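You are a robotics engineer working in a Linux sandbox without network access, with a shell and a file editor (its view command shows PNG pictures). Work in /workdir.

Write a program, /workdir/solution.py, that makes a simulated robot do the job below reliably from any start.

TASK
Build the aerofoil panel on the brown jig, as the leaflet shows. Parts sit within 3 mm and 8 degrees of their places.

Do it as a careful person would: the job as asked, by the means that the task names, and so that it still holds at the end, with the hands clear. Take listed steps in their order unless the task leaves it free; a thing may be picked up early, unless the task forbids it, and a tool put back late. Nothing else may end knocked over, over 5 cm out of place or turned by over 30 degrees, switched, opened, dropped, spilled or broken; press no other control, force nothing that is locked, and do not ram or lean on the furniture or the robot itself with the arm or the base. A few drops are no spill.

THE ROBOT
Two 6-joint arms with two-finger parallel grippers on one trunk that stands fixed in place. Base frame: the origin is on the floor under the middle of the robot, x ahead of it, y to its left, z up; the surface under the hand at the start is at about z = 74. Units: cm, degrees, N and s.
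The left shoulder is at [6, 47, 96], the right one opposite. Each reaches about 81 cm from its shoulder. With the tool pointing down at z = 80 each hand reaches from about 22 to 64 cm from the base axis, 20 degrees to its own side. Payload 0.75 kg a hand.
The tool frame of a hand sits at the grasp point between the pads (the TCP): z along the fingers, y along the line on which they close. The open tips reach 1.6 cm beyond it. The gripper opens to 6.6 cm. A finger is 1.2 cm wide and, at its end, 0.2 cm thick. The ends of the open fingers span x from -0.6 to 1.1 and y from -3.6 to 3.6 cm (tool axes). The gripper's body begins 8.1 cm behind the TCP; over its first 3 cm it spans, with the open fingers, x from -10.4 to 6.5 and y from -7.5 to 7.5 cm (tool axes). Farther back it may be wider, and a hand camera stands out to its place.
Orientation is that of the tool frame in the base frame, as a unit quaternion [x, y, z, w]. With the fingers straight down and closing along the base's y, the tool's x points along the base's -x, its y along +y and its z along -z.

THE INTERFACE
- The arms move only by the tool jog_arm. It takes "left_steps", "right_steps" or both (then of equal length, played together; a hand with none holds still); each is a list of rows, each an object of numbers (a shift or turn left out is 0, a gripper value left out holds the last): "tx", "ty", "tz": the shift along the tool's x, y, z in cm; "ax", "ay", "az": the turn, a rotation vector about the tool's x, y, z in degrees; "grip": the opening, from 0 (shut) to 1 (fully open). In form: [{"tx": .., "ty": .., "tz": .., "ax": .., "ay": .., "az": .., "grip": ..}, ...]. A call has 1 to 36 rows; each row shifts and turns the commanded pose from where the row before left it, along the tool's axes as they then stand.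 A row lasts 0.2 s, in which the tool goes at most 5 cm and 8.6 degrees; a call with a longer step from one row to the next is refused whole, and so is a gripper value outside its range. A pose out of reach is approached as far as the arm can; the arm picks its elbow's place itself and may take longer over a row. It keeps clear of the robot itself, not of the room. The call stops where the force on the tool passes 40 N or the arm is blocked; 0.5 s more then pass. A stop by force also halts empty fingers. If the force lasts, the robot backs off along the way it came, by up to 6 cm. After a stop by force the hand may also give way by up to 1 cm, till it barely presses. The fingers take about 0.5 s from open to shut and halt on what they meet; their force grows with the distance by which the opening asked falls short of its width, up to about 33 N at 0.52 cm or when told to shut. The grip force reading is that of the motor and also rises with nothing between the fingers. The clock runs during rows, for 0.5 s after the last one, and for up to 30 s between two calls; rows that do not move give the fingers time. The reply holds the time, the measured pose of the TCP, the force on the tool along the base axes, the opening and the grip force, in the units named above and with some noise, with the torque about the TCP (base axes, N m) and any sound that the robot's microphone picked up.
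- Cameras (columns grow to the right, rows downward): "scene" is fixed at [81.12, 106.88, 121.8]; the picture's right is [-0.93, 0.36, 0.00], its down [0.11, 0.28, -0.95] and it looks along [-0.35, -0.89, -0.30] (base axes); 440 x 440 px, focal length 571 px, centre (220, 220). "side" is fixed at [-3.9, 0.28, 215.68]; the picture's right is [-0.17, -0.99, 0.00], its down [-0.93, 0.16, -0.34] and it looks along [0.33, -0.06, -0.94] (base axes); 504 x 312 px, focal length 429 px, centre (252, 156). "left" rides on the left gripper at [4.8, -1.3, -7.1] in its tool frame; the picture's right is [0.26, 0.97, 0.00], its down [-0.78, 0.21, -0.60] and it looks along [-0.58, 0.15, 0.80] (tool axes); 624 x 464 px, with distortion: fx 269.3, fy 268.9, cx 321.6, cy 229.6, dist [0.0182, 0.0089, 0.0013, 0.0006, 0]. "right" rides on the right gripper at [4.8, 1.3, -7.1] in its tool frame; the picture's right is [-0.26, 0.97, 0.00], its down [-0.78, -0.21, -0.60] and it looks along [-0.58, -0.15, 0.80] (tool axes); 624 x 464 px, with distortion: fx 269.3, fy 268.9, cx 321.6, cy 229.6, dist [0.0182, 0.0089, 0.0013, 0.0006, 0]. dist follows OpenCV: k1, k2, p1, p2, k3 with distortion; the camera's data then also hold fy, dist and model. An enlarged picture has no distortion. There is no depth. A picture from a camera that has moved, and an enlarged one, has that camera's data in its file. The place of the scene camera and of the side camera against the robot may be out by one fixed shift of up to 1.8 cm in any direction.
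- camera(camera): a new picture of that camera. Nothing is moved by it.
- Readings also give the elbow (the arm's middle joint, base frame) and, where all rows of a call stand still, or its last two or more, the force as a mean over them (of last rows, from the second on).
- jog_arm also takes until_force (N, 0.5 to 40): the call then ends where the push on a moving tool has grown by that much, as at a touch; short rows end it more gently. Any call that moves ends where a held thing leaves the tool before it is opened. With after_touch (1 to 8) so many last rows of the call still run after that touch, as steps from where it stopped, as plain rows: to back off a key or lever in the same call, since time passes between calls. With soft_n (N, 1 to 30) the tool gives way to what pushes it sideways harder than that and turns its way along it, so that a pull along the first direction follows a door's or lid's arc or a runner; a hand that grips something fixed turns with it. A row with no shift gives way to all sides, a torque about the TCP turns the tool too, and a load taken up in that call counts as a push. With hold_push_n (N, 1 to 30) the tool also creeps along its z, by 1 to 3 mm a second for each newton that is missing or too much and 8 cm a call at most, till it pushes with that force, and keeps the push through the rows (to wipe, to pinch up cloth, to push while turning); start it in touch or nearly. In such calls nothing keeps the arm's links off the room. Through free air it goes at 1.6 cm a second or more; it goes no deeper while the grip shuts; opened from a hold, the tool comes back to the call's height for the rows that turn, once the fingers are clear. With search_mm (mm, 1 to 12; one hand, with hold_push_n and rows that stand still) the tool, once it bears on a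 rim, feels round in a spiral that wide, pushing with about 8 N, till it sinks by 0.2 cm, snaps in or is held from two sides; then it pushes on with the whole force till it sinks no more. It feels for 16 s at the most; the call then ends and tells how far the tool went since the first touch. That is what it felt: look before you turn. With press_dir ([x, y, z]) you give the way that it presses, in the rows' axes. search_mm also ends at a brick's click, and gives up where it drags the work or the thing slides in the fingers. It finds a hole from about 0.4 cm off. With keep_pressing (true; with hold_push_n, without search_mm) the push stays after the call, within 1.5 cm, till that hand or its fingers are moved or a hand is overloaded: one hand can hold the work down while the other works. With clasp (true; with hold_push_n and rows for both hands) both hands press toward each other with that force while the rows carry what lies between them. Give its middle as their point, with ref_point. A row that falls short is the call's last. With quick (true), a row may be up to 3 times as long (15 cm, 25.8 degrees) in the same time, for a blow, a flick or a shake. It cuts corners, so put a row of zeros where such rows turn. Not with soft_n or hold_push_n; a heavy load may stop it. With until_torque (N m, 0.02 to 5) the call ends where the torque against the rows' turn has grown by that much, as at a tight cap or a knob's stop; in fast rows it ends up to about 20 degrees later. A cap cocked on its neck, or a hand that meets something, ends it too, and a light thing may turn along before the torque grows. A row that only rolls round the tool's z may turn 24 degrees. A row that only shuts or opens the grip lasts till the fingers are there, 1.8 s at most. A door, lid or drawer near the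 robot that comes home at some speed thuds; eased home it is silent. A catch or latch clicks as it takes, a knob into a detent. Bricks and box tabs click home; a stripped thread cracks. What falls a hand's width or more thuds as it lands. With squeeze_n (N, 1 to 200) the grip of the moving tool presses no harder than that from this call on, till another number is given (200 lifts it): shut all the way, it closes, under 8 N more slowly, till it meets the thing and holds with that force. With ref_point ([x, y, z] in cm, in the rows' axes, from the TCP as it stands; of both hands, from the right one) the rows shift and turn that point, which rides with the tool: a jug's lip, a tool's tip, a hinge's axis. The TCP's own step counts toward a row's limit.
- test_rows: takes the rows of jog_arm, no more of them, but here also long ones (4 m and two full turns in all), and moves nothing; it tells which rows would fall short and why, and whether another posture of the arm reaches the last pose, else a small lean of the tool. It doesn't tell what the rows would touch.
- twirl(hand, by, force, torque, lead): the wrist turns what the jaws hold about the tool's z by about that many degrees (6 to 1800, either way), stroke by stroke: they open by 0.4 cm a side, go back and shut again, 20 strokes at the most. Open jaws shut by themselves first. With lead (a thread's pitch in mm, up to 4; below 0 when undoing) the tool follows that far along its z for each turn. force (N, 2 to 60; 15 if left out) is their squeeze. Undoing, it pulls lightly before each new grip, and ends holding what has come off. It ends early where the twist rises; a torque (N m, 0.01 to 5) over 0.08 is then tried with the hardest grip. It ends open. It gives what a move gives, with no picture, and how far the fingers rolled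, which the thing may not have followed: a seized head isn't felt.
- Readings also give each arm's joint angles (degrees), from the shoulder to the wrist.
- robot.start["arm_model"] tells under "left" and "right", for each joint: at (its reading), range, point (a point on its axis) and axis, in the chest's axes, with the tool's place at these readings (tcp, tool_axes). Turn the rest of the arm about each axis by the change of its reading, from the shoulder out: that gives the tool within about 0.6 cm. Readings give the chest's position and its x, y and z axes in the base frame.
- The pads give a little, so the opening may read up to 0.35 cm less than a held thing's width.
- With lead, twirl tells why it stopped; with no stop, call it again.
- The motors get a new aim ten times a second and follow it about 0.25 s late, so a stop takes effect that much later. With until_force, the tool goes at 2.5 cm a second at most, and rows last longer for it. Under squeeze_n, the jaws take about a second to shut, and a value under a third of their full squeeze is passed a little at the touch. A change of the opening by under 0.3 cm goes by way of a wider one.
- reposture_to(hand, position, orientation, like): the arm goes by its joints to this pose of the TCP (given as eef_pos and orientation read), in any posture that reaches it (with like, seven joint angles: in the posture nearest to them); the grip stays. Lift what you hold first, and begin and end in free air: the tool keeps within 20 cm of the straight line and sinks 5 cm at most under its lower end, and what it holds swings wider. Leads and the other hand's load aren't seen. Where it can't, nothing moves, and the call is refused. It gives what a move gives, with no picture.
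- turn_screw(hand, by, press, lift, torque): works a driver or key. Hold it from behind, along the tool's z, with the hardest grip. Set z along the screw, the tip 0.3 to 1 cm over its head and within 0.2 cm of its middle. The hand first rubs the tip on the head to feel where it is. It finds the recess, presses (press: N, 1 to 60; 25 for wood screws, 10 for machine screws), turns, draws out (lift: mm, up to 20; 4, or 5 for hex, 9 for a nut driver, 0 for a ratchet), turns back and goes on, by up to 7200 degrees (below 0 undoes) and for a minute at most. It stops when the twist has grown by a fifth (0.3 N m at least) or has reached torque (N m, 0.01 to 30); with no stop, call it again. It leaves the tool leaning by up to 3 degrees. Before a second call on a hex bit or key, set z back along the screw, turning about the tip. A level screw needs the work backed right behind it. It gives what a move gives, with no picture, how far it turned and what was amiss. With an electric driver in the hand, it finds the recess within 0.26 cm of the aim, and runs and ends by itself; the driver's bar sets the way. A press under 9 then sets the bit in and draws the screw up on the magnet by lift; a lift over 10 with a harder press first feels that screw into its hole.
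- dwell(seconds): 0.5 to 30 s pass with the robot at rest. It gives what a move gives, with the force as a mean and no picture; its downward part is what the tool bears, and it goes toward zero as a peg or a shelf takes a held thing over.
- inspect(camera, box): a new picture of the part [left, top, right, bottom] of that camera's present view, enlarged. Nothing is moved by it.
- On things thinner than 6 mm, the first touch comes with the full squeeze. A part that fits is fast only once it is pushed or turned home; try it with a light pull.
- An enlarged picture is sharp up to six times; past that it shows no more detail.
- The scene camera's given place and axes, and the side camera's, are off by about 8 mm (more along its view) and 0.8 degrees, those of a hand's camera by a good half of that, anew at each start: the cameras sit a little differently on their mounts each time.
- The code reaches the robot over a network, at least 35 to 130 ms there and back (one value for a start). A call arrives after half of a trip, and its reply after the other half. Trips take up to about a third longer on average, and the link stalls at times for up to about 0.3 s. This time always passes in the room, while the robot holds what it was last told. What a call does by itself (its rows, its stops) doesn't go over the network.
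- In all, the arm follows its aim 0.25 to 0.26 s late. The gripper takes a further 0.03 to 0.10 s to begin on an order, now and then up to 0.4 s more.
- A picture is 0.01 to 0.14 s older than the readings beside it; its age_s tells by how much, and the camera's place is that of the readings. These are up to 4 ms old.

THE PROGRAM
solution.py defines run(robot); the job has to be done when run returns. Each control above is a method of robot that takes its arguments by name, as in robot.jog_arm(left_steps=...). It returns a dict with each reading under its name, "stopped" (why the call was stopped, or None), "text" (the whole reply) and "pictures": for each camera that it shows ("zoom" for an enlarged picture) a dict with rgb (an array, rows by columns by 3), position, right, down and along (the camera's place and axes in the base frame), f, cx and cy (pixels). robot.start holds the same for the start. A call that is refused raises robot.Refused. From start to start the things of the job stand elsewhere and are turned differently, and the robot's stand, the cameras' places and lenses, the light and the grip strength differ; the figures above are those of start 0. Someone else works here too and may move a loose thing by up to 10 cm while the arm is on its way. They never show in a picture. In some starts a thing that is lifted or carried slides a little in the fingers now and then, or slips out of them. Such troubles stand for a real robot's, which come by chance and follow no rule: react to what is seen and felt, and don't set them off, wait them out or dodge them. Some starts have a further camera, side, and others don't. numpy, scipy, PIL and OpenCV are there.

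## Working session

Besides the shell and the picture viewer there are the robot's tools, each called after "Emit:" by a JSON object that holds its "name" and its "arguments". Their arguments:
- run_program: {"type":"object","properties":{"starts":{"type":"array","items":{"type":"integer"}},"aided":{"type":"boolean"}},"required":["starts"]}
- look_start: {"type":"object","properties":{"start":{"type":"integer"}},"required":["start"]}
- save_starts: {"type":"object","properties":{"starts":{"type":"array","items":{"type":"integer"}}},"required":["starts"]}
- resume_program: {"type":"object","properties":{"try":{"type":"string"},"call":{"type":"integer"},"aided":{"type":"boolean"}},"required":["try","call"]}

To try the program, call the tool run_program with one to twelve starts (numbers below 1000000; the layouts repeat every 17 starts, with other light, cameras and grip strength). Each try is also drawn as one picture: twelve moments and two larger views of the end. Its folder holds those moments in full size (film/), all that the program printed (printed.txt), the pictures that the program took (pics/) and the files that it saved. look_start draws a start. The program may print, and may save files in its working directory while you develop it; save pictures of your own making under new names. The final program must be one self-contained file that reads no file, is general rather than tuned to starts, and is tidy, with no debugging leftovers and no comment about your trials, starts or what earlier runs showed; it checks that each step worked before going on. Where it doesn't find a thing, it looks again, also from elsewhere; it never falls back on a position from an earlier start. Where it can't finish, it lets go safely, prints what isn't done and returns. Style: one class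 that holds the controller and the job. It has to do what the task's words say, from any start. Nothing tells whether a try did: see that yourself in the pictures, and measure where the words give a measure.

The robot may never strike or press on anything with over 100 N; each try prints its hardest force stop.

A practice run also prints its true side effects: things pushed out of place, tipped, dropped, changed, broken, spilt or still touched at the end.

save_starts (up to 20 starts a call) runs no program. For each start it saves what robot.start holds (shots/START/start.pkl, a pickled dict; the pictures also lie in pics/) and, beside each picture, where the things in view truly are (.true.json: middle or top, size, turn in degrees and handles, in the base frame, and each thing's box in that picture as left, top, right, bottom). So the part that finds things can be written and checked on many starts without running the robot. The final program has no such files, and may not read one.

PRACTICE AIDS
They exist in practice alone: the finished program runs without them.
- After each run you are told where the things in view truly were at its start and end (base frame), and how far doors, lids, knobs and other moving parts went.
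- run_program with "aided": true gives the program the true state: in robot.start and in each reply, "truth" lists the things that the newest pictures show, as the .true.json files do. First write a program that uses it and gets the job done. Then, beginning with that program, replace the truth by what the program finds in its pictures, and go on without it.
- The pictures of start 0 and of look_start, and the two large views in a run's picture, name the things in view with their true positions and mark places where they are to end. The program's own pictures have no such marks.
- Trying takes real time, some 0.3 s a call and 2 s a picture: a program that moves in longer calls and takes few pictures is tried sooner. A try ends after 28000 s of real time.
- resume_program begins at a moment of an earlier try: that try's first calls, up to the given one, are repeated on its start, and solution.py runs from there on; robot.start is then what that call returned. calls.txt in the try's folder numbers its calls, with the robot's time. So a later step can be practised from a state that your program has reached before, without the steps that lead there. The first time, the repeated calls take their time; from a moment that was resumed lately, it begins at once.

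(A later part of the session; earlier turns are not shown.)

```bash
cd /workdir; ls; ls src dev; cat mk.sh; wc -l src/*.py; cat src/a_geom.py
```

```text
__pycache__
dev
mk.sh
mont.py
pics
runs
shots
solution.py
src
start0
tmp
dev:
a1.py
a10.py
a11.py
a12.py
a13.py
a2.py
a3.py
a4.py
a5.py
a6.py
a7.py
a8.py
a9.py
b1.py
b2.py
b3.py
b4.py
b5.py
b6.py
b7.py
c1.py
c2.py
c3.py
c4.py
c5.py
c6.py
c7.py
c8.py
c9.py
d1.py
d2.py
e1.py
e2.py
e3.py
e4.py
exp_base.py
lib.py
off.py
ofit.py
old
p0_geom.py
p1_arm.py

src:
a_geom.py
b_view.py
c_arm.py
d_kinds.py
d_shapes.py
e_core.py
f_find.py
x1.py
x2.py
y_debug.py
#!/bin/sh
cd /workdir/src; cat a_geom.py b_view.py c_arm.py d_shapes.py d_kinds.py e_core.py f_find.py "$@" > ../solution.py; python -m py_compile ../solution.py
  267 src/a_geom.py
  136 src/b_view.py
   75 src/c_arm.py
   33 src/d_kinds.py
  141 src/d_shapes.py
  239 src/e_core.py
  101 src/f_find.py
   25 src/x1.py
   19 src/x2.py
   31 src/y_debug.py
 1067 total
"""Builds the aerofoil panel on its jig with two soft arms that are steered by their hand cameras."""
from functools import lru_cache

import cv2
import numpy as np
from scipy.spatial import ConvexHull
from scipy.spatial.transform import Rotation


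# ---------------------------------------------------------------- poses (4 x 4 matrices, cm and degrees)

def pose(p=(0, 0, 0), R=None):
    p, R = np.asarray(p, float), np.eye(3) if R is None else np.asarray(R)
    T = np.zeros(np.broadcast_shapes(p.shape[:-1], R.shape[:-2]) + (4, 4))
    T[..., :3, :3], T[..., :3, 3], T[..., 3, 3] = R, p, 1
    return T


def shift(x=0.0, y=0.0, z=0.0):
    return pose(np.stack(np.broadcast_arrays(x, y, z), -1))


def spin(axis, degrees):
    i, j = {"x": (1, 2), "y": (2, 0), "z": (0, 1)}[axis]
    c, s = np.cos(np.radians(degrees)), np.sin(np.radians(degrees))
    T = np.tile(np.eye(4), np.shape(c) + (1, 1))
    T[..., i, i], T[..., i, j], T[..., j, i], T[..., j, j] = c, -s, s, c
    return T


def inv(T):
    R = np.swapaxes(T[..., :3, :3], -1, -2)
    return pose(-(R @ T[..., :3, 3:])[..., 0], R)


def exp6(v):
    """The pose of a shift and a rotation vector."""
    v = np.array(v, float)
    return pose(v[..., :3], Rotation.from_rotvec(v[..., 3:], degrees=True).as_matrix())


def log6(T):
    return np.concatenate([T[..., :3, 3], Rotation.from_matrix(T[..., :3, :3].copy()).as_rotvec(degrees=True)], -1)


def adjoint(T):
    """Turns a small motion in the frame T into the same motion in the frame that T is given in."""
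    R = T[:3, :3]
    return np.block([[R, np.radians(np.cross(T[:3, 3], R.T).T)], [np.zeros((3, 3)), R]])


def carry(T, points):
    return np.asarray(points, float) @ np.swapaxes(T[..., :3, :3], -1, -2) + (T[..., None, :3, 3] if T.ndim > 2 else T[:3, 3])


def unit(v):
    v = np.asarray(v, float)
    return v / np.maximum(np.linalg.norm(v, axis=-1, keepdims=True), 1e-12)


def apart(A, B):
    """Distance and angle between two poses."""
    v = log6(inv(A) @ B)
    return np.linalg.norm(v[..., :3], axis=-1), np.linalg.norm(v[..., 3:], axis=-1)


def heading(T):
    return np.degrees(np.arctan2(T[..., 1, 0], T[..., 0, 0]))


def wrap(degrees):
    return (degrees + 180.0) % 360.0 - 180.0


def doubt(*sigmas):
    """A covariance from six standard deviations, or from one for the shifts and one for the turns."""
    return np.diag(np.repeat(sigmas, 6 // len(sigmas)) ** 2.0)


def grid(*axes):
    return [a.ravel() for a in np.meshgrid(*axes, indexing="ij")]


def pointing(yaw=0.0, ahead=0.0, aside=0.0):
    """The tool pointing down and closing along y, then leant toward +x and +y, then turned about z."""
    return spin("z", yaw) @ spin("x", aside) @ spin("y", 180 - np.asarray(ahead, float))


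def leaning(yaw, lean, toward):
    """The tool pointing down and turned about z, then leant toward a heading."""
    return spin("z", toward) @ spin("y", -lean) @ pointing(yaw - toward)


# ---------------------------------------------------------------- shapes

def ear_clip(polygon):
    """Index triples that fill a plane polygon."""
    P = np.asarray(polygon, float)

    def side(a, b, c):
        return (b[0] - a[0]) * (c[..., 1] - a[1]) - (b[1] - a[1]) * (c[..., 0] - a[0])

    left = list(range(len(P)))
    if sum(side(P[0], P[i], P[i + 1]) for i in range(1, len(P) - 1)) < 0:
        left.reverse()
    triples = []
    while len(left) > 3:
        for k in range(len(left)):
            a, b, c = left[k - 1], left[k], left[(k + 1) % len(left)]
            rest = P[[i for i in left if i not in (a, b, c)]]
            inside = (side(P[a], P[b], rest) > 0) & (side(P[b], P[c], rest) > 0) & (side(P[c], P[a], rest) > 0)
            if side(P[a], P[b], P[c]) >= 0 and not inside.any():
                break
        triples.append((a, b, c))
        del left[k]
    return triples + [tuple(left)]


class Shape:
    """A rigid form: triangles that hide things, edges that a picture can show, and convex solids to keep off."""

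    def __init__(self):
        self.triangles = np.zeros((0, 3, 3))
        self.edges = np.zeros((0, 4, 3))      # two ends and the normals of the two faces
        self.sharp = np.zeros(0, bool)        # the others show only as an outline
        self.solids = []                      # points along the edges, and face planes
        self.cloud = np.zeros((0, 3))         # all those points

    def add_edges(self, rows, sharp):
        self.edges = np.concatenate([self.edges, rows])
        self.sharp = np.r_[self.sharp, np.broadcast_to(sharp, len(rows))]

    def add_face(self, ring):
        normal = np.cross(ring, np.roll(ring, -1, 0)).sum(0)
        flat = np.delete(ring, np.argmax(abs(normal)), 1)
        self.triangles = np.concatenate([self.triangles, ring[np.array(ear_clip(flat))]])

    def add_solid(self, corners):
        hull = ConvexHull(corners)
        lines = [hull.points[hull.vertices]]
        for k, (triple, neighbours) in enumerate(zip(hull.simplices, hull.neighbors)):
            for opposite, other in enumerate(neighbours):
                if other > k and hull.equations[k, :3] @ hull.equations[other, :3] < 0.97:
                    a, b = hull.points[np.delete(triple, opposite)]
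                    lines.append(np.linspace(a, b, int(min(np.linalg.norm(b - a) / 0.45, 40)) + 2)[1:-1])
        self.solids.append((np.concatenate(lines), np.unique(hull.equations.round(4), axis=0)))
        self.cloud = np.concatenate([self.cloud, *lines])
        return self

    def loft(self, a, b, caps=(True, True), rims=(True, True), hollow=False, seams=True, solid=True):
        """The body between two rings of points, or the hole between them. A "foot" rim stands on something."""
        a, b = np.asarray(a, float), np.asarray(b, float)
        axis = unit(np.cross(a, np.roll(a, -1, 0)).sum(0))
        if axis @ (b.mean(0) - a.mean(0)) < 0:
            a, b, axis = a[::-1], b[::-1], -axis
        a2, b2 = np.roll(a, -1, 0), np.roll(b, -1, 0)
        walls = unit(np.cross(b2 - a, b - a2)) * (-1 if hollow else 1)
        before = np.roll(walls, 1, 0)
        self.triangles = np.concatenate([self.triangles, np.stack([a, a2, b2], 1), np.stack([a, b2, b], 1)])
        if seams:
            self.add_edges(np.stack([a, b, before, walls], 1), (before * walls).sum(1) < 0.85)
        for ring, following, normal, cap, rim in ((a, a2, -axis, caps[0], rims[0]), (b, b2, axis, caps[1], rims[1])):
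            if rim:
                other = walls if rim == "foot" else np.broadcast_to(normal, walls.shape)
                self.add_edges(np.stack([ring, following, walls, other], 1), True)
            if cap:
                self.add_face(ring)
        if solid and not hollow:
            self.add_solid(np.r_[a, b])
        return self

    def box(self, x, y, z, standing=False, **options):
        return self.loft(rectangle(x, y, z[0]), rectangle(x, y, z[1]), rims=("foot" if standing else True, True), **options)

    def prism(self, profile, y, **options):
        """A profile in x and z, drawn out along y."""
        return self.loft([(u, y[0], w) for u, w in profile], [(u, y[1], w) for u, w in profile], **options)

    def add(self, other, place):
        self.triangles = np.concatenate([self.triangles, carry(place, other.triangles)])
        self.add_edges(np.concatenate([carry(place, other.edges[:, :2]), other.edges[:, 2:] @ place[:3, :3].T], 1), other.sharp)
        return self

    def rests(self):
        """The poses in which the shape lies still on the plane z = 0, with its middle over the origin."""
        hull, middle = ConvexHull(self.cloud), self.solids[0][0].mean(0)
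        found = []
        for plane in hull.equations[np.argsort(hull.equations[:, 2])]:
            height = -(plane[:3] @ middle + plane[3])
            foot = middle + (height - 0.002) * plane[:3]
            if (hull.equations[:, :3] @ foot + hull.equations[:, 3]).max() < 0 and all(T[2, :3] @ plane[:3] > -0.97 for T in found):
                turn = Rotation.align_vectors([[0, 0, -1]], [plane[:3]])[0].as_matrix()
                found.append(pose([0, 0, height], turn) @ pose(-middle))
        return np.array(found)

    def points(self, step):
        """Points along the edges, with the number of the edge that each lies on."""
        a, b = self.edges[:, 0], self.edges[:, 1]
        counts = np.maximum(1, np.round(np.linalg.norm(b - a, axis=1) / step)).astype(int)
        index = np.repeat(np.arange(len(a)), counts)
        t = (np.arange(len(index)) - (np.cumsum(counts) - counts)[index] + 0.5) / counts[index]
        return a[index] + t[:, None] * (b - a)[index], index

    def gap(self, points, far):
        """How near points come to the solids (below 0: inside), up to far."""
        def within(chosen, corners):
            for axis, (low, high) in enumerate(zip(corners.min(0) - far, corners.max(0) + far)):
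                values = points[chosen, axis]
                chosen = chosen[(values > low) & (values < high)]
            return chosen

        result = np.full(len(points), float(far))
        close = within(np.arange(len(points)), self.cloud)
        for corners, planes in self.solids if len(close) else ():
            near = within(close, corners)
            result[near] = np.minimum(result[near], (points[near] @ planes[:, :3].T + planes[:, 3]).max(1))
        return result

    def clearance(self, other, places, far):
        """How near another shape comes at each of its places in this one's frame, up to far."""
        result = np.full(len(places), float(far))
        low, high = other.cloud.min(0), other.cloud.max(0)
        middles, halves = carry(places, [(low + high) / 2])[:, 0], abs(places[:, :3, :3]) @ (high - low) / 2 + far
        near = ((middles + halves > self.cloud.min(0)) & (middles - halves < self.cloud.max(0))).all(1)
        if near.any():
            for a, b, T in ((self, other, places[near]), (other, self, inv(places[near]))):
                result[near] = np.minimum(result[near], a.gap(carry(T, b.cloud).reshape(-1, 3), far).reshape(len(T), -1).min(1))
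        return result


def rectangle(x, y, z):
    return [(x[0], y[0], z), (x[1], y[0], z), (x[1], y[1], z), (x[0], y[1], z)]


def circle(u, v, radius, n=16):
    t = np.arange(n) * 2 * np.pi / n
    return np.c_[u + radius * np.cos(t), v + radius * np.sin(t)]


def level(ring, z):
    return [(u, v, z) for u, v in ring]


def span(middle, half):
    return middle - half, middle + half


def hidden(points, triangles, slack=0.04):
    """Which points lie behind a triangle; both are given in a camera's frame."""
    result = np.zeros(len(points), bool)
    triangles = triangles[triangles[:, :, 2].max(1) > 0.5]
    if not len(points) or not len(triangles):
        return result
    flat = (points[:, :2] / points[:, 2:]).astype(np.float32)
    corners = (triangles[:, :, :2] / np.maximum(triangles[:, :, 2:], 1e-3)).astype(np.float32)
    low, high = corners.min(1), corners.max(1)
    near = ((low <= flat.max(0)) & (high >= flat.min(0))).all(1)
    triangles, low, high = triangles[near], low[near], high[near]
    i, j = np.nonzero((flat[:, :1] >= low[:, 0]) & (flat[:, :1] <= high[:, 0])
                      & (flat[:, 1:] >= low[:, 1]) & (flat[:, 1:] <= high[:, 1]))
    a, b, c = triangles[:, 0], triangles[:, 1], triangles[:, 2]
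    sides = np.stack([np.cross(a, b), np.cross(b, c), np.cross(c, a)], 1)
    volume = (sides[:, 0] * c).sum(1)
    weights = np.einsum("nkd,nd->nk", sides[j], points[i]) / np.where(abs(volume) < 1e-9, np.inf, volume)[j, None]
    behind = (weights.min(1) > 0) & (weights.sum(1) > 1 + slack / np.linalg.norm(points[i], axis=1))
    result[i[behind]] = True
    return result
```

```bash
cd /workdir; cat src/b_view.py src/c_arm.py
```

```text
# ---------------------------------------------------------------- pictures

class View:
    """One picture without distortion. Its camera's place in the room and what screens the view are set by its taker."""

    maps = {}

    def __init__(self, picture):
        self.f, self.centre = float(picture["f"]), np.array([picture["cx"], picture["cy"]]) - 0.5
        axes = np.c_[picture["right"], picture["down"], picture["along"]]
        self.camera = pose(picture["position"], Rotation.from_matrix(axes).as_matrix())
        self.rgb = picture["rgb"].astype(np.float32)
        self.height, self.width = self.rgb.shape[:2]
        self.valid = np.ones((self.height, self.width), np.uint8)
        if "dist" in picture:
            key = (self.f, picture["fy"], *self.centre, *picture["dist"])
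            if key not in View.maps:
                K = np.array([[self.f, 0, self.centre[0]], [0, picture["fy"], self.centre[1]], [0, 0, 1]])
                ideal = K.copy()
                ideal[1, 1] = self.f
                View.maps[key] = cv2.initUndistortRectifyMap(
                    K, np.array(picture["dist"], float), None, ideal, (self.width, self.height), cv2.CV_32FC1)
            self.rgb = np.maximum(cv2.remap(self.rgb, *View.maps[key], cv2.INTER_CUBIC, borderMode=cv2.BORDER_REPLICATE), 0)
            self.valid = cv2.remap(self.valid, *View.maps[key], cv2.INTER_NEAREST)
        self.valid = cv2.erode(self.valid, np.ones((7, 7), np.uint8), borderValue=0)
        self.tone = cv2.GaussianBlur(self.rgb, (0, 0), 0.6) + 25.0
        self.zoom = 1.0

    def pixel(self, points):
        """Pixels of points that are given in the camera's frame."""
        return self.f * points[..., :2] / np.maximum(points[..., 2:], 1e-3) + self.centre

    def project(self, points):
        return self.pixel(carry(inv(self.camera), points))

    def ground(self, pixels, z):
        """Where the rays of pixels meet a level plane."""
        flat = (np.asarray(pixels, float) - self.centre) / self.f
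        rays = np.concatenate([flat, np.ones(flat.shape[:-1] + (1,))], -1) @ self.camera[:3, :3].T
        return self.camera[:3, 3] + rays * (z - self.camera[2, 3]) / np.minimum(rays[..., 2:], -1e-3)

    def inside(self, pixels):
        u, v = np.moveaxis(np.round(np.clip(pixels, -1, 9999)).astype(int), -1, 0)
        ok = (u >= 0) & (v >= 0) & (u < self.width) & (v < self.height)
        ok[ok] = self.valid[v[ok], u[ok]] > 0
        return ok

    @staticmethod
    def sample(image, pixels):
        pixels = np.clip(pixels, -9, 9999).astype(np.float32)
        flat = pixels.reshape(len(pixels), -1, 2)
        values = cv2.remap(image, flat[..., 0], flat[..., 1], cv2.INTER_LINEAR, borderMode=cv2.BORDER_REPLICATE)
        return values.reshape(pixels.shape[:-1] + image.shape[2:])

    def silhouette(self, shape, place, mask=None, corner=(0, 0)):
        """Paints the solids of a shape, whose place is in the camera's frame, into a mask with this corner."""
        mask = np.zeros_like(self.valid) if mask is None else mask
        for cloud, _ in shape.solids:
            seen = carry(place, cloud)
            pixels = np.clip(self.pixel(seen[seen[:, 2] > 1]) - corner, -4000, 4000)
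            if len(pixels) > 2:
                cv2.fillConvexPoly(mask, cv2.convexHull(np.round(pixels * 4).astype(np.int32)), 1, shift=2)
        return mask

    def edges(self, shape, place, screens, spacing=3.0):
        """Points on the edges of a shape that the camera sees, and their normals in the picture.

        The shape's place and the other triangles that may hide it are given in the camera's frame."""
        depth = max(6.0, np.linalg.norm(carry(place, shape.edges[:, 0]), axis=1).mean())
        points, index = shape.points(spacing * np.sqrt(self.zoom) * depth / self.f)
        edges = shape.edges[index]
        toward = unit(inv(place)[:3, 3] - points)
        facing = np.stack([(edges[:, 2] * toward).sum(1), (edges[:, 3] * toward).sum(1)], 1)
        keep = (facing.max(1) > 0.03) & (shape.sharp[index] | (facing.min(1) <= 0.03))
        seen = carry(place, points)
        keep &= (seen[:, 2] > 2) & self.inside(self.pixel(seen))
        keep[keep] = ~hidden(seen[keep], np.concatenate([screens, carry(place, shape.triangles)]))
        tangent = self.pixel(carry(place, points + 0.01 * unit(edges[:, 1] - edges[:, 0]))) - self.pixel(seen)
        keep &= np.linalg.norm(tangent, axis=1) * seen[:, 2] / self.f > 0.002
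        return points[keep], unit(tangent[keep])[:, ::-1] * [1, -1]

    def steps_across(self, pixels, normals, reach):
        """For each point the three clearest colour steps along its normal: offsets and strengths."""
        offsets = np.arange(-reach - 1.5, reach + 1.6, 0.5)
        along = normals[:, ::-1] * [1, -1]
        line = pixels[:, None] + offsets[:, None] * normals[:, None]
        tone = sum(self.sample(self.tone, line + k * along[:, None]) for k in (-1.2, 0, 1.2)) / 3
        slope = tone[:, 2:] - tone[:, :-2]
        size = np.linalg.norm(slope, axis=2)
        slope = slope / cv2.blur(tone, (9, 1))[:, 1:-1]
        strength = np.linalg.norm(slope + 1.5 * (slope - slope.mean(2, keepdims=True)), axis=2)
        before, here, after = size[:, :-2], size[:, 1:-1], size[:, 2:]
        peaks = np.where((here >= before) & (here > after), strength[:, 1:-1], 0)
        exact = offsets[2:-2] + 0.25 * (before - after) / np.minimum(before - 2 * here + after, -1e-9)
        best = np.argsort(-peaks, axis=1)[:, :3]
        return np.take_along_axis(exact, best, 1), np.take_along_axis(peaks, best, 1)

    def fit(self, shape, expected, spread, screens, reaches=(4, 2), start=None):
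        """Lays a shape's edges on those of the picture. Its place is in the camera's frame, its spread in its own.

        Gives the place, its covariance, and the share and the number of the edge points that were found."""
        prior, scale = np.linalg.inv(spread), self.zoom ** 0.7
        place = expected if start is None else start
        for reach in reaches:
            points, normals = self.edges(shape, place, screens)
            if len(points) < 8:
                return expected, spread, 0.0, 0
            seen = carry(place, points)
            offsets, strengths = self.steps_across(self.pixel(seen), normals, reach * scale)
            clarity = np.clip((strengths - 0.035) / 0.1, 0, 1)
            slope = np.c_[normals, -(normals * seen[:, :2]).sum(1) / seen[:, 2]] * (self.f / seen[:, 2:]) @ place[:3, :3]
            J = np.c_[slope, np.radians(np.cross(points, slope))] / scale
            x, gone, rows = np.zeros(6), log6(inv(expected) @ place), np.arange(len(points))
            for k in range(9):
                misses = offsets / scale - (J @ x)[:, None]
                weights = clarity * np.exp(-(misses / max(0.7, 1.2 * reach * 0.75 ** k)) ** 2)
                best = weights.argmax(1)
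                miss, weight = misses[rows, best], weights[rows, best] / 0.5
                H = prior + J.T @ (J * weight[:, None])
                x += np.linalg.solve(H, J.T @ (weight * miss) - prior @ (gone + x))
            place = place @ exp6(x)
        found = ((abs(misses) < 0.9) & (strengths > 0.05)).any(1)
        return place, np.linalg.inv(H), found.mean(), int(found.sum())

    def scores(self, points, normals, places, width):
        """How clear a step there is, about width pixels wide, under edge points at each of many places."""
        smooth = np.log(cv2.GaussianBlur(self.tone, (0, 0), 0.6 * width))
        smooth += 1.5 * (smooth - smooth.mean(2, keepdims=True))
        result = []
        for batch in np.array_split(places, len(places) // 2000 + 1):
            pixels = self.pixel(carry(batch, points))
            step = self.sample(smooth, pixels + width * normals) - self.sample(smooth, pixels - width * normals)
            result.append((np.tanh(np.linalg.norm(step, axis=2) / 0.5) * self.inside(pixels)).mean(1))
        return np.concatenate(result)


# ---------------------------------------------------------------- the arms

class Arm:
    """The geometry of one arm (waist, shoulder, elbow, forearm roll, wrist pitch, tool roll) and what is known of it."""

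    USED = [0, 1, 3, 4, 5, 6]
    SAG = np.array([0.05, -0.8, 0.55, 0, -0.4, 0])          # how far the aim stands off a joint at rest,
    PLAY = np.array([0.33, 0.8, 0.35, 0.12, 0.12, 0.12])    # and how much farther friction keeps it from a moving one

    def __init__(self, name, start):
        model = start["arm_model"][name]
        at, point, axis = (np.array(model[key])[self.USED] for key in ("at", "point", "axis"))
        self.name, self.side = name, np.sign(point[1, 1])
        self.signs = np.array([np.sign(axis[0, 2]), 1, 1] * 2)[[0, 1, 2, 3, 4, 0]]
        self.limits = np.sort(np.array(model["range"])[self.USED] * self.signs[:, None], axis=1)
        self.shoulder = point[1] + start["chest position"]
        self.upper = carry(inv(spin("z", at[0] * self.signs[0]) @ spin("y", at[1])), point[2] - point[1]) * [1, 0, 1]
        self.forearm = np.linalg.norm(point[4] - point[2])
        self.hand = np.linalg.norm(model["tcp"] - point[4])
        self.errors = np.zeros(15)      # of the joints' zeros, the hand's seat and the shoulder's place
        self.trim = np.eye(4)           # what the last picture added to these, valid near where it was taken
        self.held = self.hold = self.body = None
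        self.update(start)
        self.aim = self.q.copy()
        self.mount = inv(self.forward(self.q)) @ View(start["pictures"][name]).camera

    def elbow(self, q):
        return shift(*self.shoulder) @ spin("z", q[..., 0]) @ spin("y", q[..., 1]) @ shift(*self.upper)

    def forward(self, q):
        """The tool's pose as the motors read it."""
        wrist = self.elbow(q) @ spin("y", q[..., 2]) @ shift(z=self.forearm)
        return wrist @ spin("z", q[..., 3]) @ spin("y", q[..., 4]) @ spin("z", q[..., 5]) @ shift(z=self.hand)

    def inverse(self, T):
        """Joint angles for poses, elbow up and wrist bent down; not a number where they are out of reach."""
        x, y, z = np.moveaxis(T[..., :3, 3] - self.hand * T[..., :3, 2] - self.shoulder, -1, 0)
        upper, crank = np.linalg.norm(self.upper), np.arctan2(self.upper[0], self.upper[2])
        cosine = (x * x + y * y + z * z - upper ** 2 - self.forearm ** 2) / (2 * upper * self.forearm)
        bend = np.arccos(np.where(abs(cosine) < 1, cosine, np.nan))
        slope = np.arctan2(np.hypot(x, y), z) - np.arctan2(self.forearm * np.sin(bend), upper + self.forearm * np.cos(bend))
        q = np.degrees([np.arctan2(y, x), slope - crank, bend + crank])
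        R = inv(spin("z", q[0]) @ spin("y", q[1] + q[2])) @ T
        wrist = np.degrees([np.arctan2(R[..., 1, 2], R[..., 0, 2]), np.arccos(np.clip(R[..., 2, 2], -1, 1)),
                            np.arctan2(R[..., 2, 1], -R[..., 2, 0])])
        return np.moveaxis(np.concatenate([q, wrist]), 0, -1)

    def update(self, reply):
        """Takes the readings, each of them rounded, together to find the joint angles."""
        read = {key[len(self.name) + 1:]: np.array(value) for key, value in reply.items() if key.startswith(self.name + "_")}
        q = read["joint angles"][self.USED] * self.signs + np.r_[np.zeros((1, 6)), np.eye(6) * 0.1]
        tool = pose(read["eef_pos"], Rotation.from_quat(read["orientation"]).as_matrix())
        misses = np.c_[log6(inv(tool) @ self.forward(q)) / np.repeat([0.012, 0.04], 3),
                       (self.elbow(q)[:, :3, 3] - read["elbow"]) / 0.012, (q - q[0]) / 0.035]
        self.q = q[0] - 0.1 * np.linalg.lstsq((misses[1:] - misses[0]).T, misses[0], rcond=None)[0]
        self.width, self.force = float(read["grip_width"]), read["force"]

    def calibrated(self, q, errors):
        return pose(errors[..., 12:]) @ self.forward(q + errors[..., :6]) @ exp6(errors[..., 6:12])

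    def tool(self, q=None):
        """Where the fingers truly are at these joint readings."""
        return self.trim @ self.calibrated(self.q if q is None else q, self.errors)

    def joints(self, tool):
        """The joint readings at which the fingers truly are at this pose."""
        return self.inverse(pose(-self.errors[12:]) @ inv(self.trim) @ tool @ inv(exp6(self.errors[6:12]))) - self.errors[:6]

    def room(self, q):
        """By how many degrees a posture stays inside the joints' ranges, short of a straight elbow or wrist."""
        low, high = self.limits[:, 0].copy(), self.limits[:, 1].copy()
        low[2:5], high[3] = (28, -115, 10), 115
        return np.nan_to_num(np.minimum(q - low, high - q).min(-1), nan=-99.0)
```

```bash
cd /workdir; cat src/d_shapes.py src/d_kinds.py
```

```text
# ---------------------------------------------------------------- the things (x along the chord, y along the span)

TABLE = 74.0
BOARD = 1.85                                  # the jig's thickness; its origin is the middle of its top
STATIONS = np.array([-16.2, -11.5, -6.9, -2.3, 2.3, 6.9, 11.5, 16.2])
TABS = (-5.4, 5.2)


def fingers(width):
    """The ends of the two fingers in the tool's frame; the picture shows only their outline."""
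    shape = Shape()
    for s in (-1, 1):
        shape.loft(rectangle((-0.26, 0.74), (s * width / 2, s * (width / 2 + 0.18)), 1.62),
                   rectangle((-1.73, 1.58), (s * (width / 2 + 0.41), s * (width / 2 + 1.97)), -2.5), rims=(True, False))
    shape.sharp[:] = False
    return shape


def finger_screens(width):
    shape = Shape()
    for s in (-1, 1):
        shape.loft(rectangle((-0.3, 0.8), (s * (width / 2 - 0.05), s * (width / 2 + 0.24)), 1.68),
                   rectangle((-3.7, 2.8), (s * (width / 2 + 0.7), s * (width / 2 + 3.9)), -7.0), solid=False)
    return shape.triangles


@lru_cache(None)
def gripper(width):
    """The hand as solids. All but the ends of the fingers are grown by the room that they need."""
    shape = Shape()
    for s in (-1, 1):
        rings = [rectangle(x, (s * (width / 2 + inner), s * (width / 2 + outer)), z) for z, x, inner, outer in
                 ((1.62, (-0.26, 0.74), 0, 0.18), (-2.5, (-1.8, 1.65), 0.3, 2.0), (-8, (-4.0, 3.2), 0.3, 4.0))]
        shape.add_solid(rings[0] + rings[1]).add_solid(rings[1] + rings[2])
    for x, y, z in ((span(0, 3.1), span(0, 8.3), (-11.6, -7.0)), ((2.5, 7.2), span(0, 3.0), (-11, -5.8)),
                    ((-11.6, -3), span(0, 3.2), (-15.4, -8.9)), (span(0, 3.9), span(0, 3.9), (-25, -11))):
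        shape.add_solid(rectangle(x, y, z[0]) + rectangle(x, y, z[1]))
    return shape


def jig():
    shape = Shape().box(span(0, 9.47), span(0, 18.96), (-BOARD, 0), True, caps=(False, False))
    for y in STATIONS:
        half = 0.34 if abs(y) > 16 else 0.24
        for x in TABS:
            shape.loft(rectangle(span(x, 0.75), span(y, half), -0.19), rectangle(span(x, 0.84), span(y, half + 0.09), 0),
                       caps=(False, False), rims=("foot", True), hollow=True, seams=False)
    shape.prism([(-8.5, 0), (-7.53, 0), (-8.11, 0.38), (-8.58, 0.38)], span(0, 16.5))
    for x in (-2.2, 1.8):
        shape.box(span(x, 0.15), span(0, 1.2), (0, 0.46), True)
    for end in (-1, 1):
        for s in (-1, 1):
            shape.loft(rectangle((-3.28 + s * 0.425, -3.28 + s), (end * 16.68, end * 18.3), 0),
                       rectangle((-3.28 + s * 0.6, -3.28 + s), (end * 16.68, end * 18.3), 0.71), rims=("foot", True))
        shape.loft(rectangle(span(-3.28, 0.44), (end * 17.65, end * 18.4), 0),
                   rectangle(span(-3.28, 0.44), (end * 17.8, end * 18.4), 0.71), rims=("foot", True))
    return shape


NOSE = [(-3.87, 2.59), (-4.77, 2.55), (-5.9, 2.37), (-6.87, 2.08), (-7.49, 1.83), (-8.07, 1.4), (-8.27, 0.93), (-8.07, 0.52),
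        (-7.49, 0.16), (-6.75, 0)]


def rib(half, holes):
    def tab(x):
        return [(x - 0.71, 0), (x - 0.71, -0.95), (x - 0.56, -1.1), (x + 0.56, -1.1), (x + 0.71, -0.95), (x + 0.71, 0)]

    profile = (NOSE + tab(TABS[0]) + [(-3.87, 0), (-3.72, 0.15), (-3.72, 0.8), (-2.86, 0.8), (-2.86, 0.15), (-2.71, 0)] + tab(TABS[1])
               + [(8.73, 0), (8.73, 0.28), (6.2, 1.02), (3.51, 1.7), (3.36, 1.56), (3.36, 0.98), (2.5, 0.98), (2.5, 1.8), (2.35, 1.96),
                  (0.7, 2.24), (-1.0, 2.46), (-2.71, 2.58), (-2.86, 2.43), (-2.86, 1.8), (-3.72, 1.8), (-3.72, 2.44)])
    shape = Shape().prism(profile, span(0, half), solid=False)
    for ring in ([p for p in profile if p[1] >= 0], tab(TABS[0]), tab(TABS[1])):
        shape.add_solid([(x, y, z) for x, z in ring for y in span(0, half)])
    ring = circle(0, 0, 1, 14)
    for x, z, radius, length in holes:
        shape.prism(ring * radius + [x, z] + np.sign(ring[:, :1]) * [length, 0], span(0, half), caps=(False, False), hollow=True, seams=False)
    return shape


def nose_block():
    """Its origin lies 6 cm before the jig's."""
    profile = [(2.08, 0), (2.23, 0.15), (2.23, 2.59)] + [(x + 6, z) for x, z in NOSE[1:]]
    return Shape().prism([(x, max(z, 0.12)) for x, z in profile], span(0, 2.05)).add_solid(rectangle((-0.8, 2.1), span(0, 1.9), 0) + [(0, 0, 1)])


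def pitot():
    shape = nose_block().loft(rectangle((-0.46, 1.25), span(0, 0.29), 2.3), rectangle((-0.46, 1.25), span(0, 0.29), 4.58), rims=(False, True))
    ring = circle(0, 4.3, 0.15, 12)
    return shape.loft([(-3.45, *p) for p in ring], [(-0.46, *p) for p in ring], rims=(False, False))


def tray():
    shape = Shape().box(span(0, 1.69), span(0, 2.04), (0.25, 1.55), caps=(False, False))
    shape.add_solid(rectangle(span(0, 1.55), span(0, 1.9), 0) + [(0, 0, 1)])
    shape.loft(rectangle(span(0, 0.63), span(0, 1.19), 1.39), rectangle(span(0, 0.77), span(0, 1.33), 1.55), caps=(False, False), hollow=True)
    return shape.loft(rectangle(span(0, 0.77), span(0, 1.33), 1.549), rectangle(span(0, 1.69), span(0, 2.04), 1.55),
                      caps=(False, False), rims=(False, False), seams=False, solid=False)


def servo():
    shape = Shape().box(span(0, 0.595), span(0, 1.15), (0, 2.28)).box(span(0, 0.595), span(0, 1.59), (1.58, 1.79))
    ring = circle(0, 0.56, 0.575)
    return shape.loft(level(ring, 2.28), level(ring, 2.66), rims=("foot", True)).loft(level(ring, 2.86), level(ring, 3.03))


def spar():
    return Shape().box(span(0, 0.4), span(0, 17.6), span(0, 0.4))


def tube():
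    return Shape().prism(circle(0, 0, 0.4, 24), span(0, 17.6))


def rack():
    """Its origin is the middle of its top."""
    return Shape().box(span(0, 7.0), span(0, 10.4), (-1.6, 0), True)


def stand():
    """The two bars that the spars lie on, with their pegs. Its origin is the middle between their tops."""
    shape = Shape()
    for y in (-11, 11):
        shape.box(span(0, 4.4), span(y, 0.8), (-1.2, 0), True)
        for x in (-3.65, -2.35, -0.65, 0.65, 2.35, 3.65):
            shape.box(span(x, 0.14), span(y, 0.8), (0, 0.6), True)
    return shape


def leaflet():
    """Its origin is the middle of its front foot; only its front shows edges."""
    front = np.array([(0, -21, 0.45), (0, 21, 0.45), (14.7, 21, 26.1), (14.7, -21, 26.1)])
    shape = Shape().loft(front, front + [0.15, 0, -0.1], solid=False)
    return shape.add_solid([(x, y, z) for x, z in ((-0.1, 0), (-0.1, 0.5), (14.7, 26.3), (30, 0)) for y in (-21, 21)])


def room():
    """The table and the wall at its right end, in the jig's frame."""
    shape = Shape().add_solid([(x, y, z) for x in (-26, 44) for y in (-56, 130) for z in (-9, -BOARD)])
    return shape.add_solid([(x, y, z) for x in (-90, 44) for y in (-70, -55.3) for z in (-9, 70)])


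class Kind:
    """A kind of part: its form, and its colour by warmth (red over blue), redness (over green) and brightness."""

    def __init__(self, name, shape, colour, turns=()):
        self.name, self.shape, self.colour = name, shape, colour
        self.turns = np.array([np.eye(4), *turns])       # those that leave it looking the same
        self.long = np.ptp(shape.cloud[:, 1]) > 30
        self.rests = shape.rests()


def kinds():
    ends = (np.eye(4), spin("z", 180))
    return {kind.name: kind for kind in (
        Kind("spruce spar", spar(), lambda warm, red, bright: (warm > 0.32) & (red < 0.4),
             [end @ spin("y", roll) for end in ends for roll in (0, 90, 180, 270)][1:]),
        Kind("carbon tube", tube(), lambda warm, red, bright: (bright < -0.5) & (abs(warm) < 0.25), ends[1:]),
        Kind("plywood rib", rib(0.2, [(-5.89, 1.16, 0.58, 0), (-0.23, 1.13, 0.51, 1.22)]),
             lambda warm, red, bright: (warm > 0.15) & (warm < 0.46)),
        Kind("end rib", rib(0.3, [(-0.3, 1.55, 0.25, 0)]), lambda warm, red, bright: (warm < -0.15) & (bright < -0.6)),
        Kind("foam block", nose_block(), lambda warm, red, bright: (warm < -0.12) & (warm > -0.45) & (red < 0.48 * warm)),
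        Kind("tray", tray(), lambda warm, red, bright: (bright > 0.11) & (abs(warm - 0.05) < 0.14), ends[1:]),
        Kind("servo", servo(), lambda warm, red, bright: (warm < -0.42) & (bright > -1.05)),
        Kind("pitot block", pitot(), lambda warm, red, bright: (warm > 0.8) & (red > 0.42)))}


class Thing:
    """Something in the room. A part has a kind, and a seat once it lies where it belongs."""

    def __init__(self, shape, place=None, kind=None):
        self.shape, self.place, self.kind = shape, place, kind
        self.seat, self.merit = None, 0.0
```

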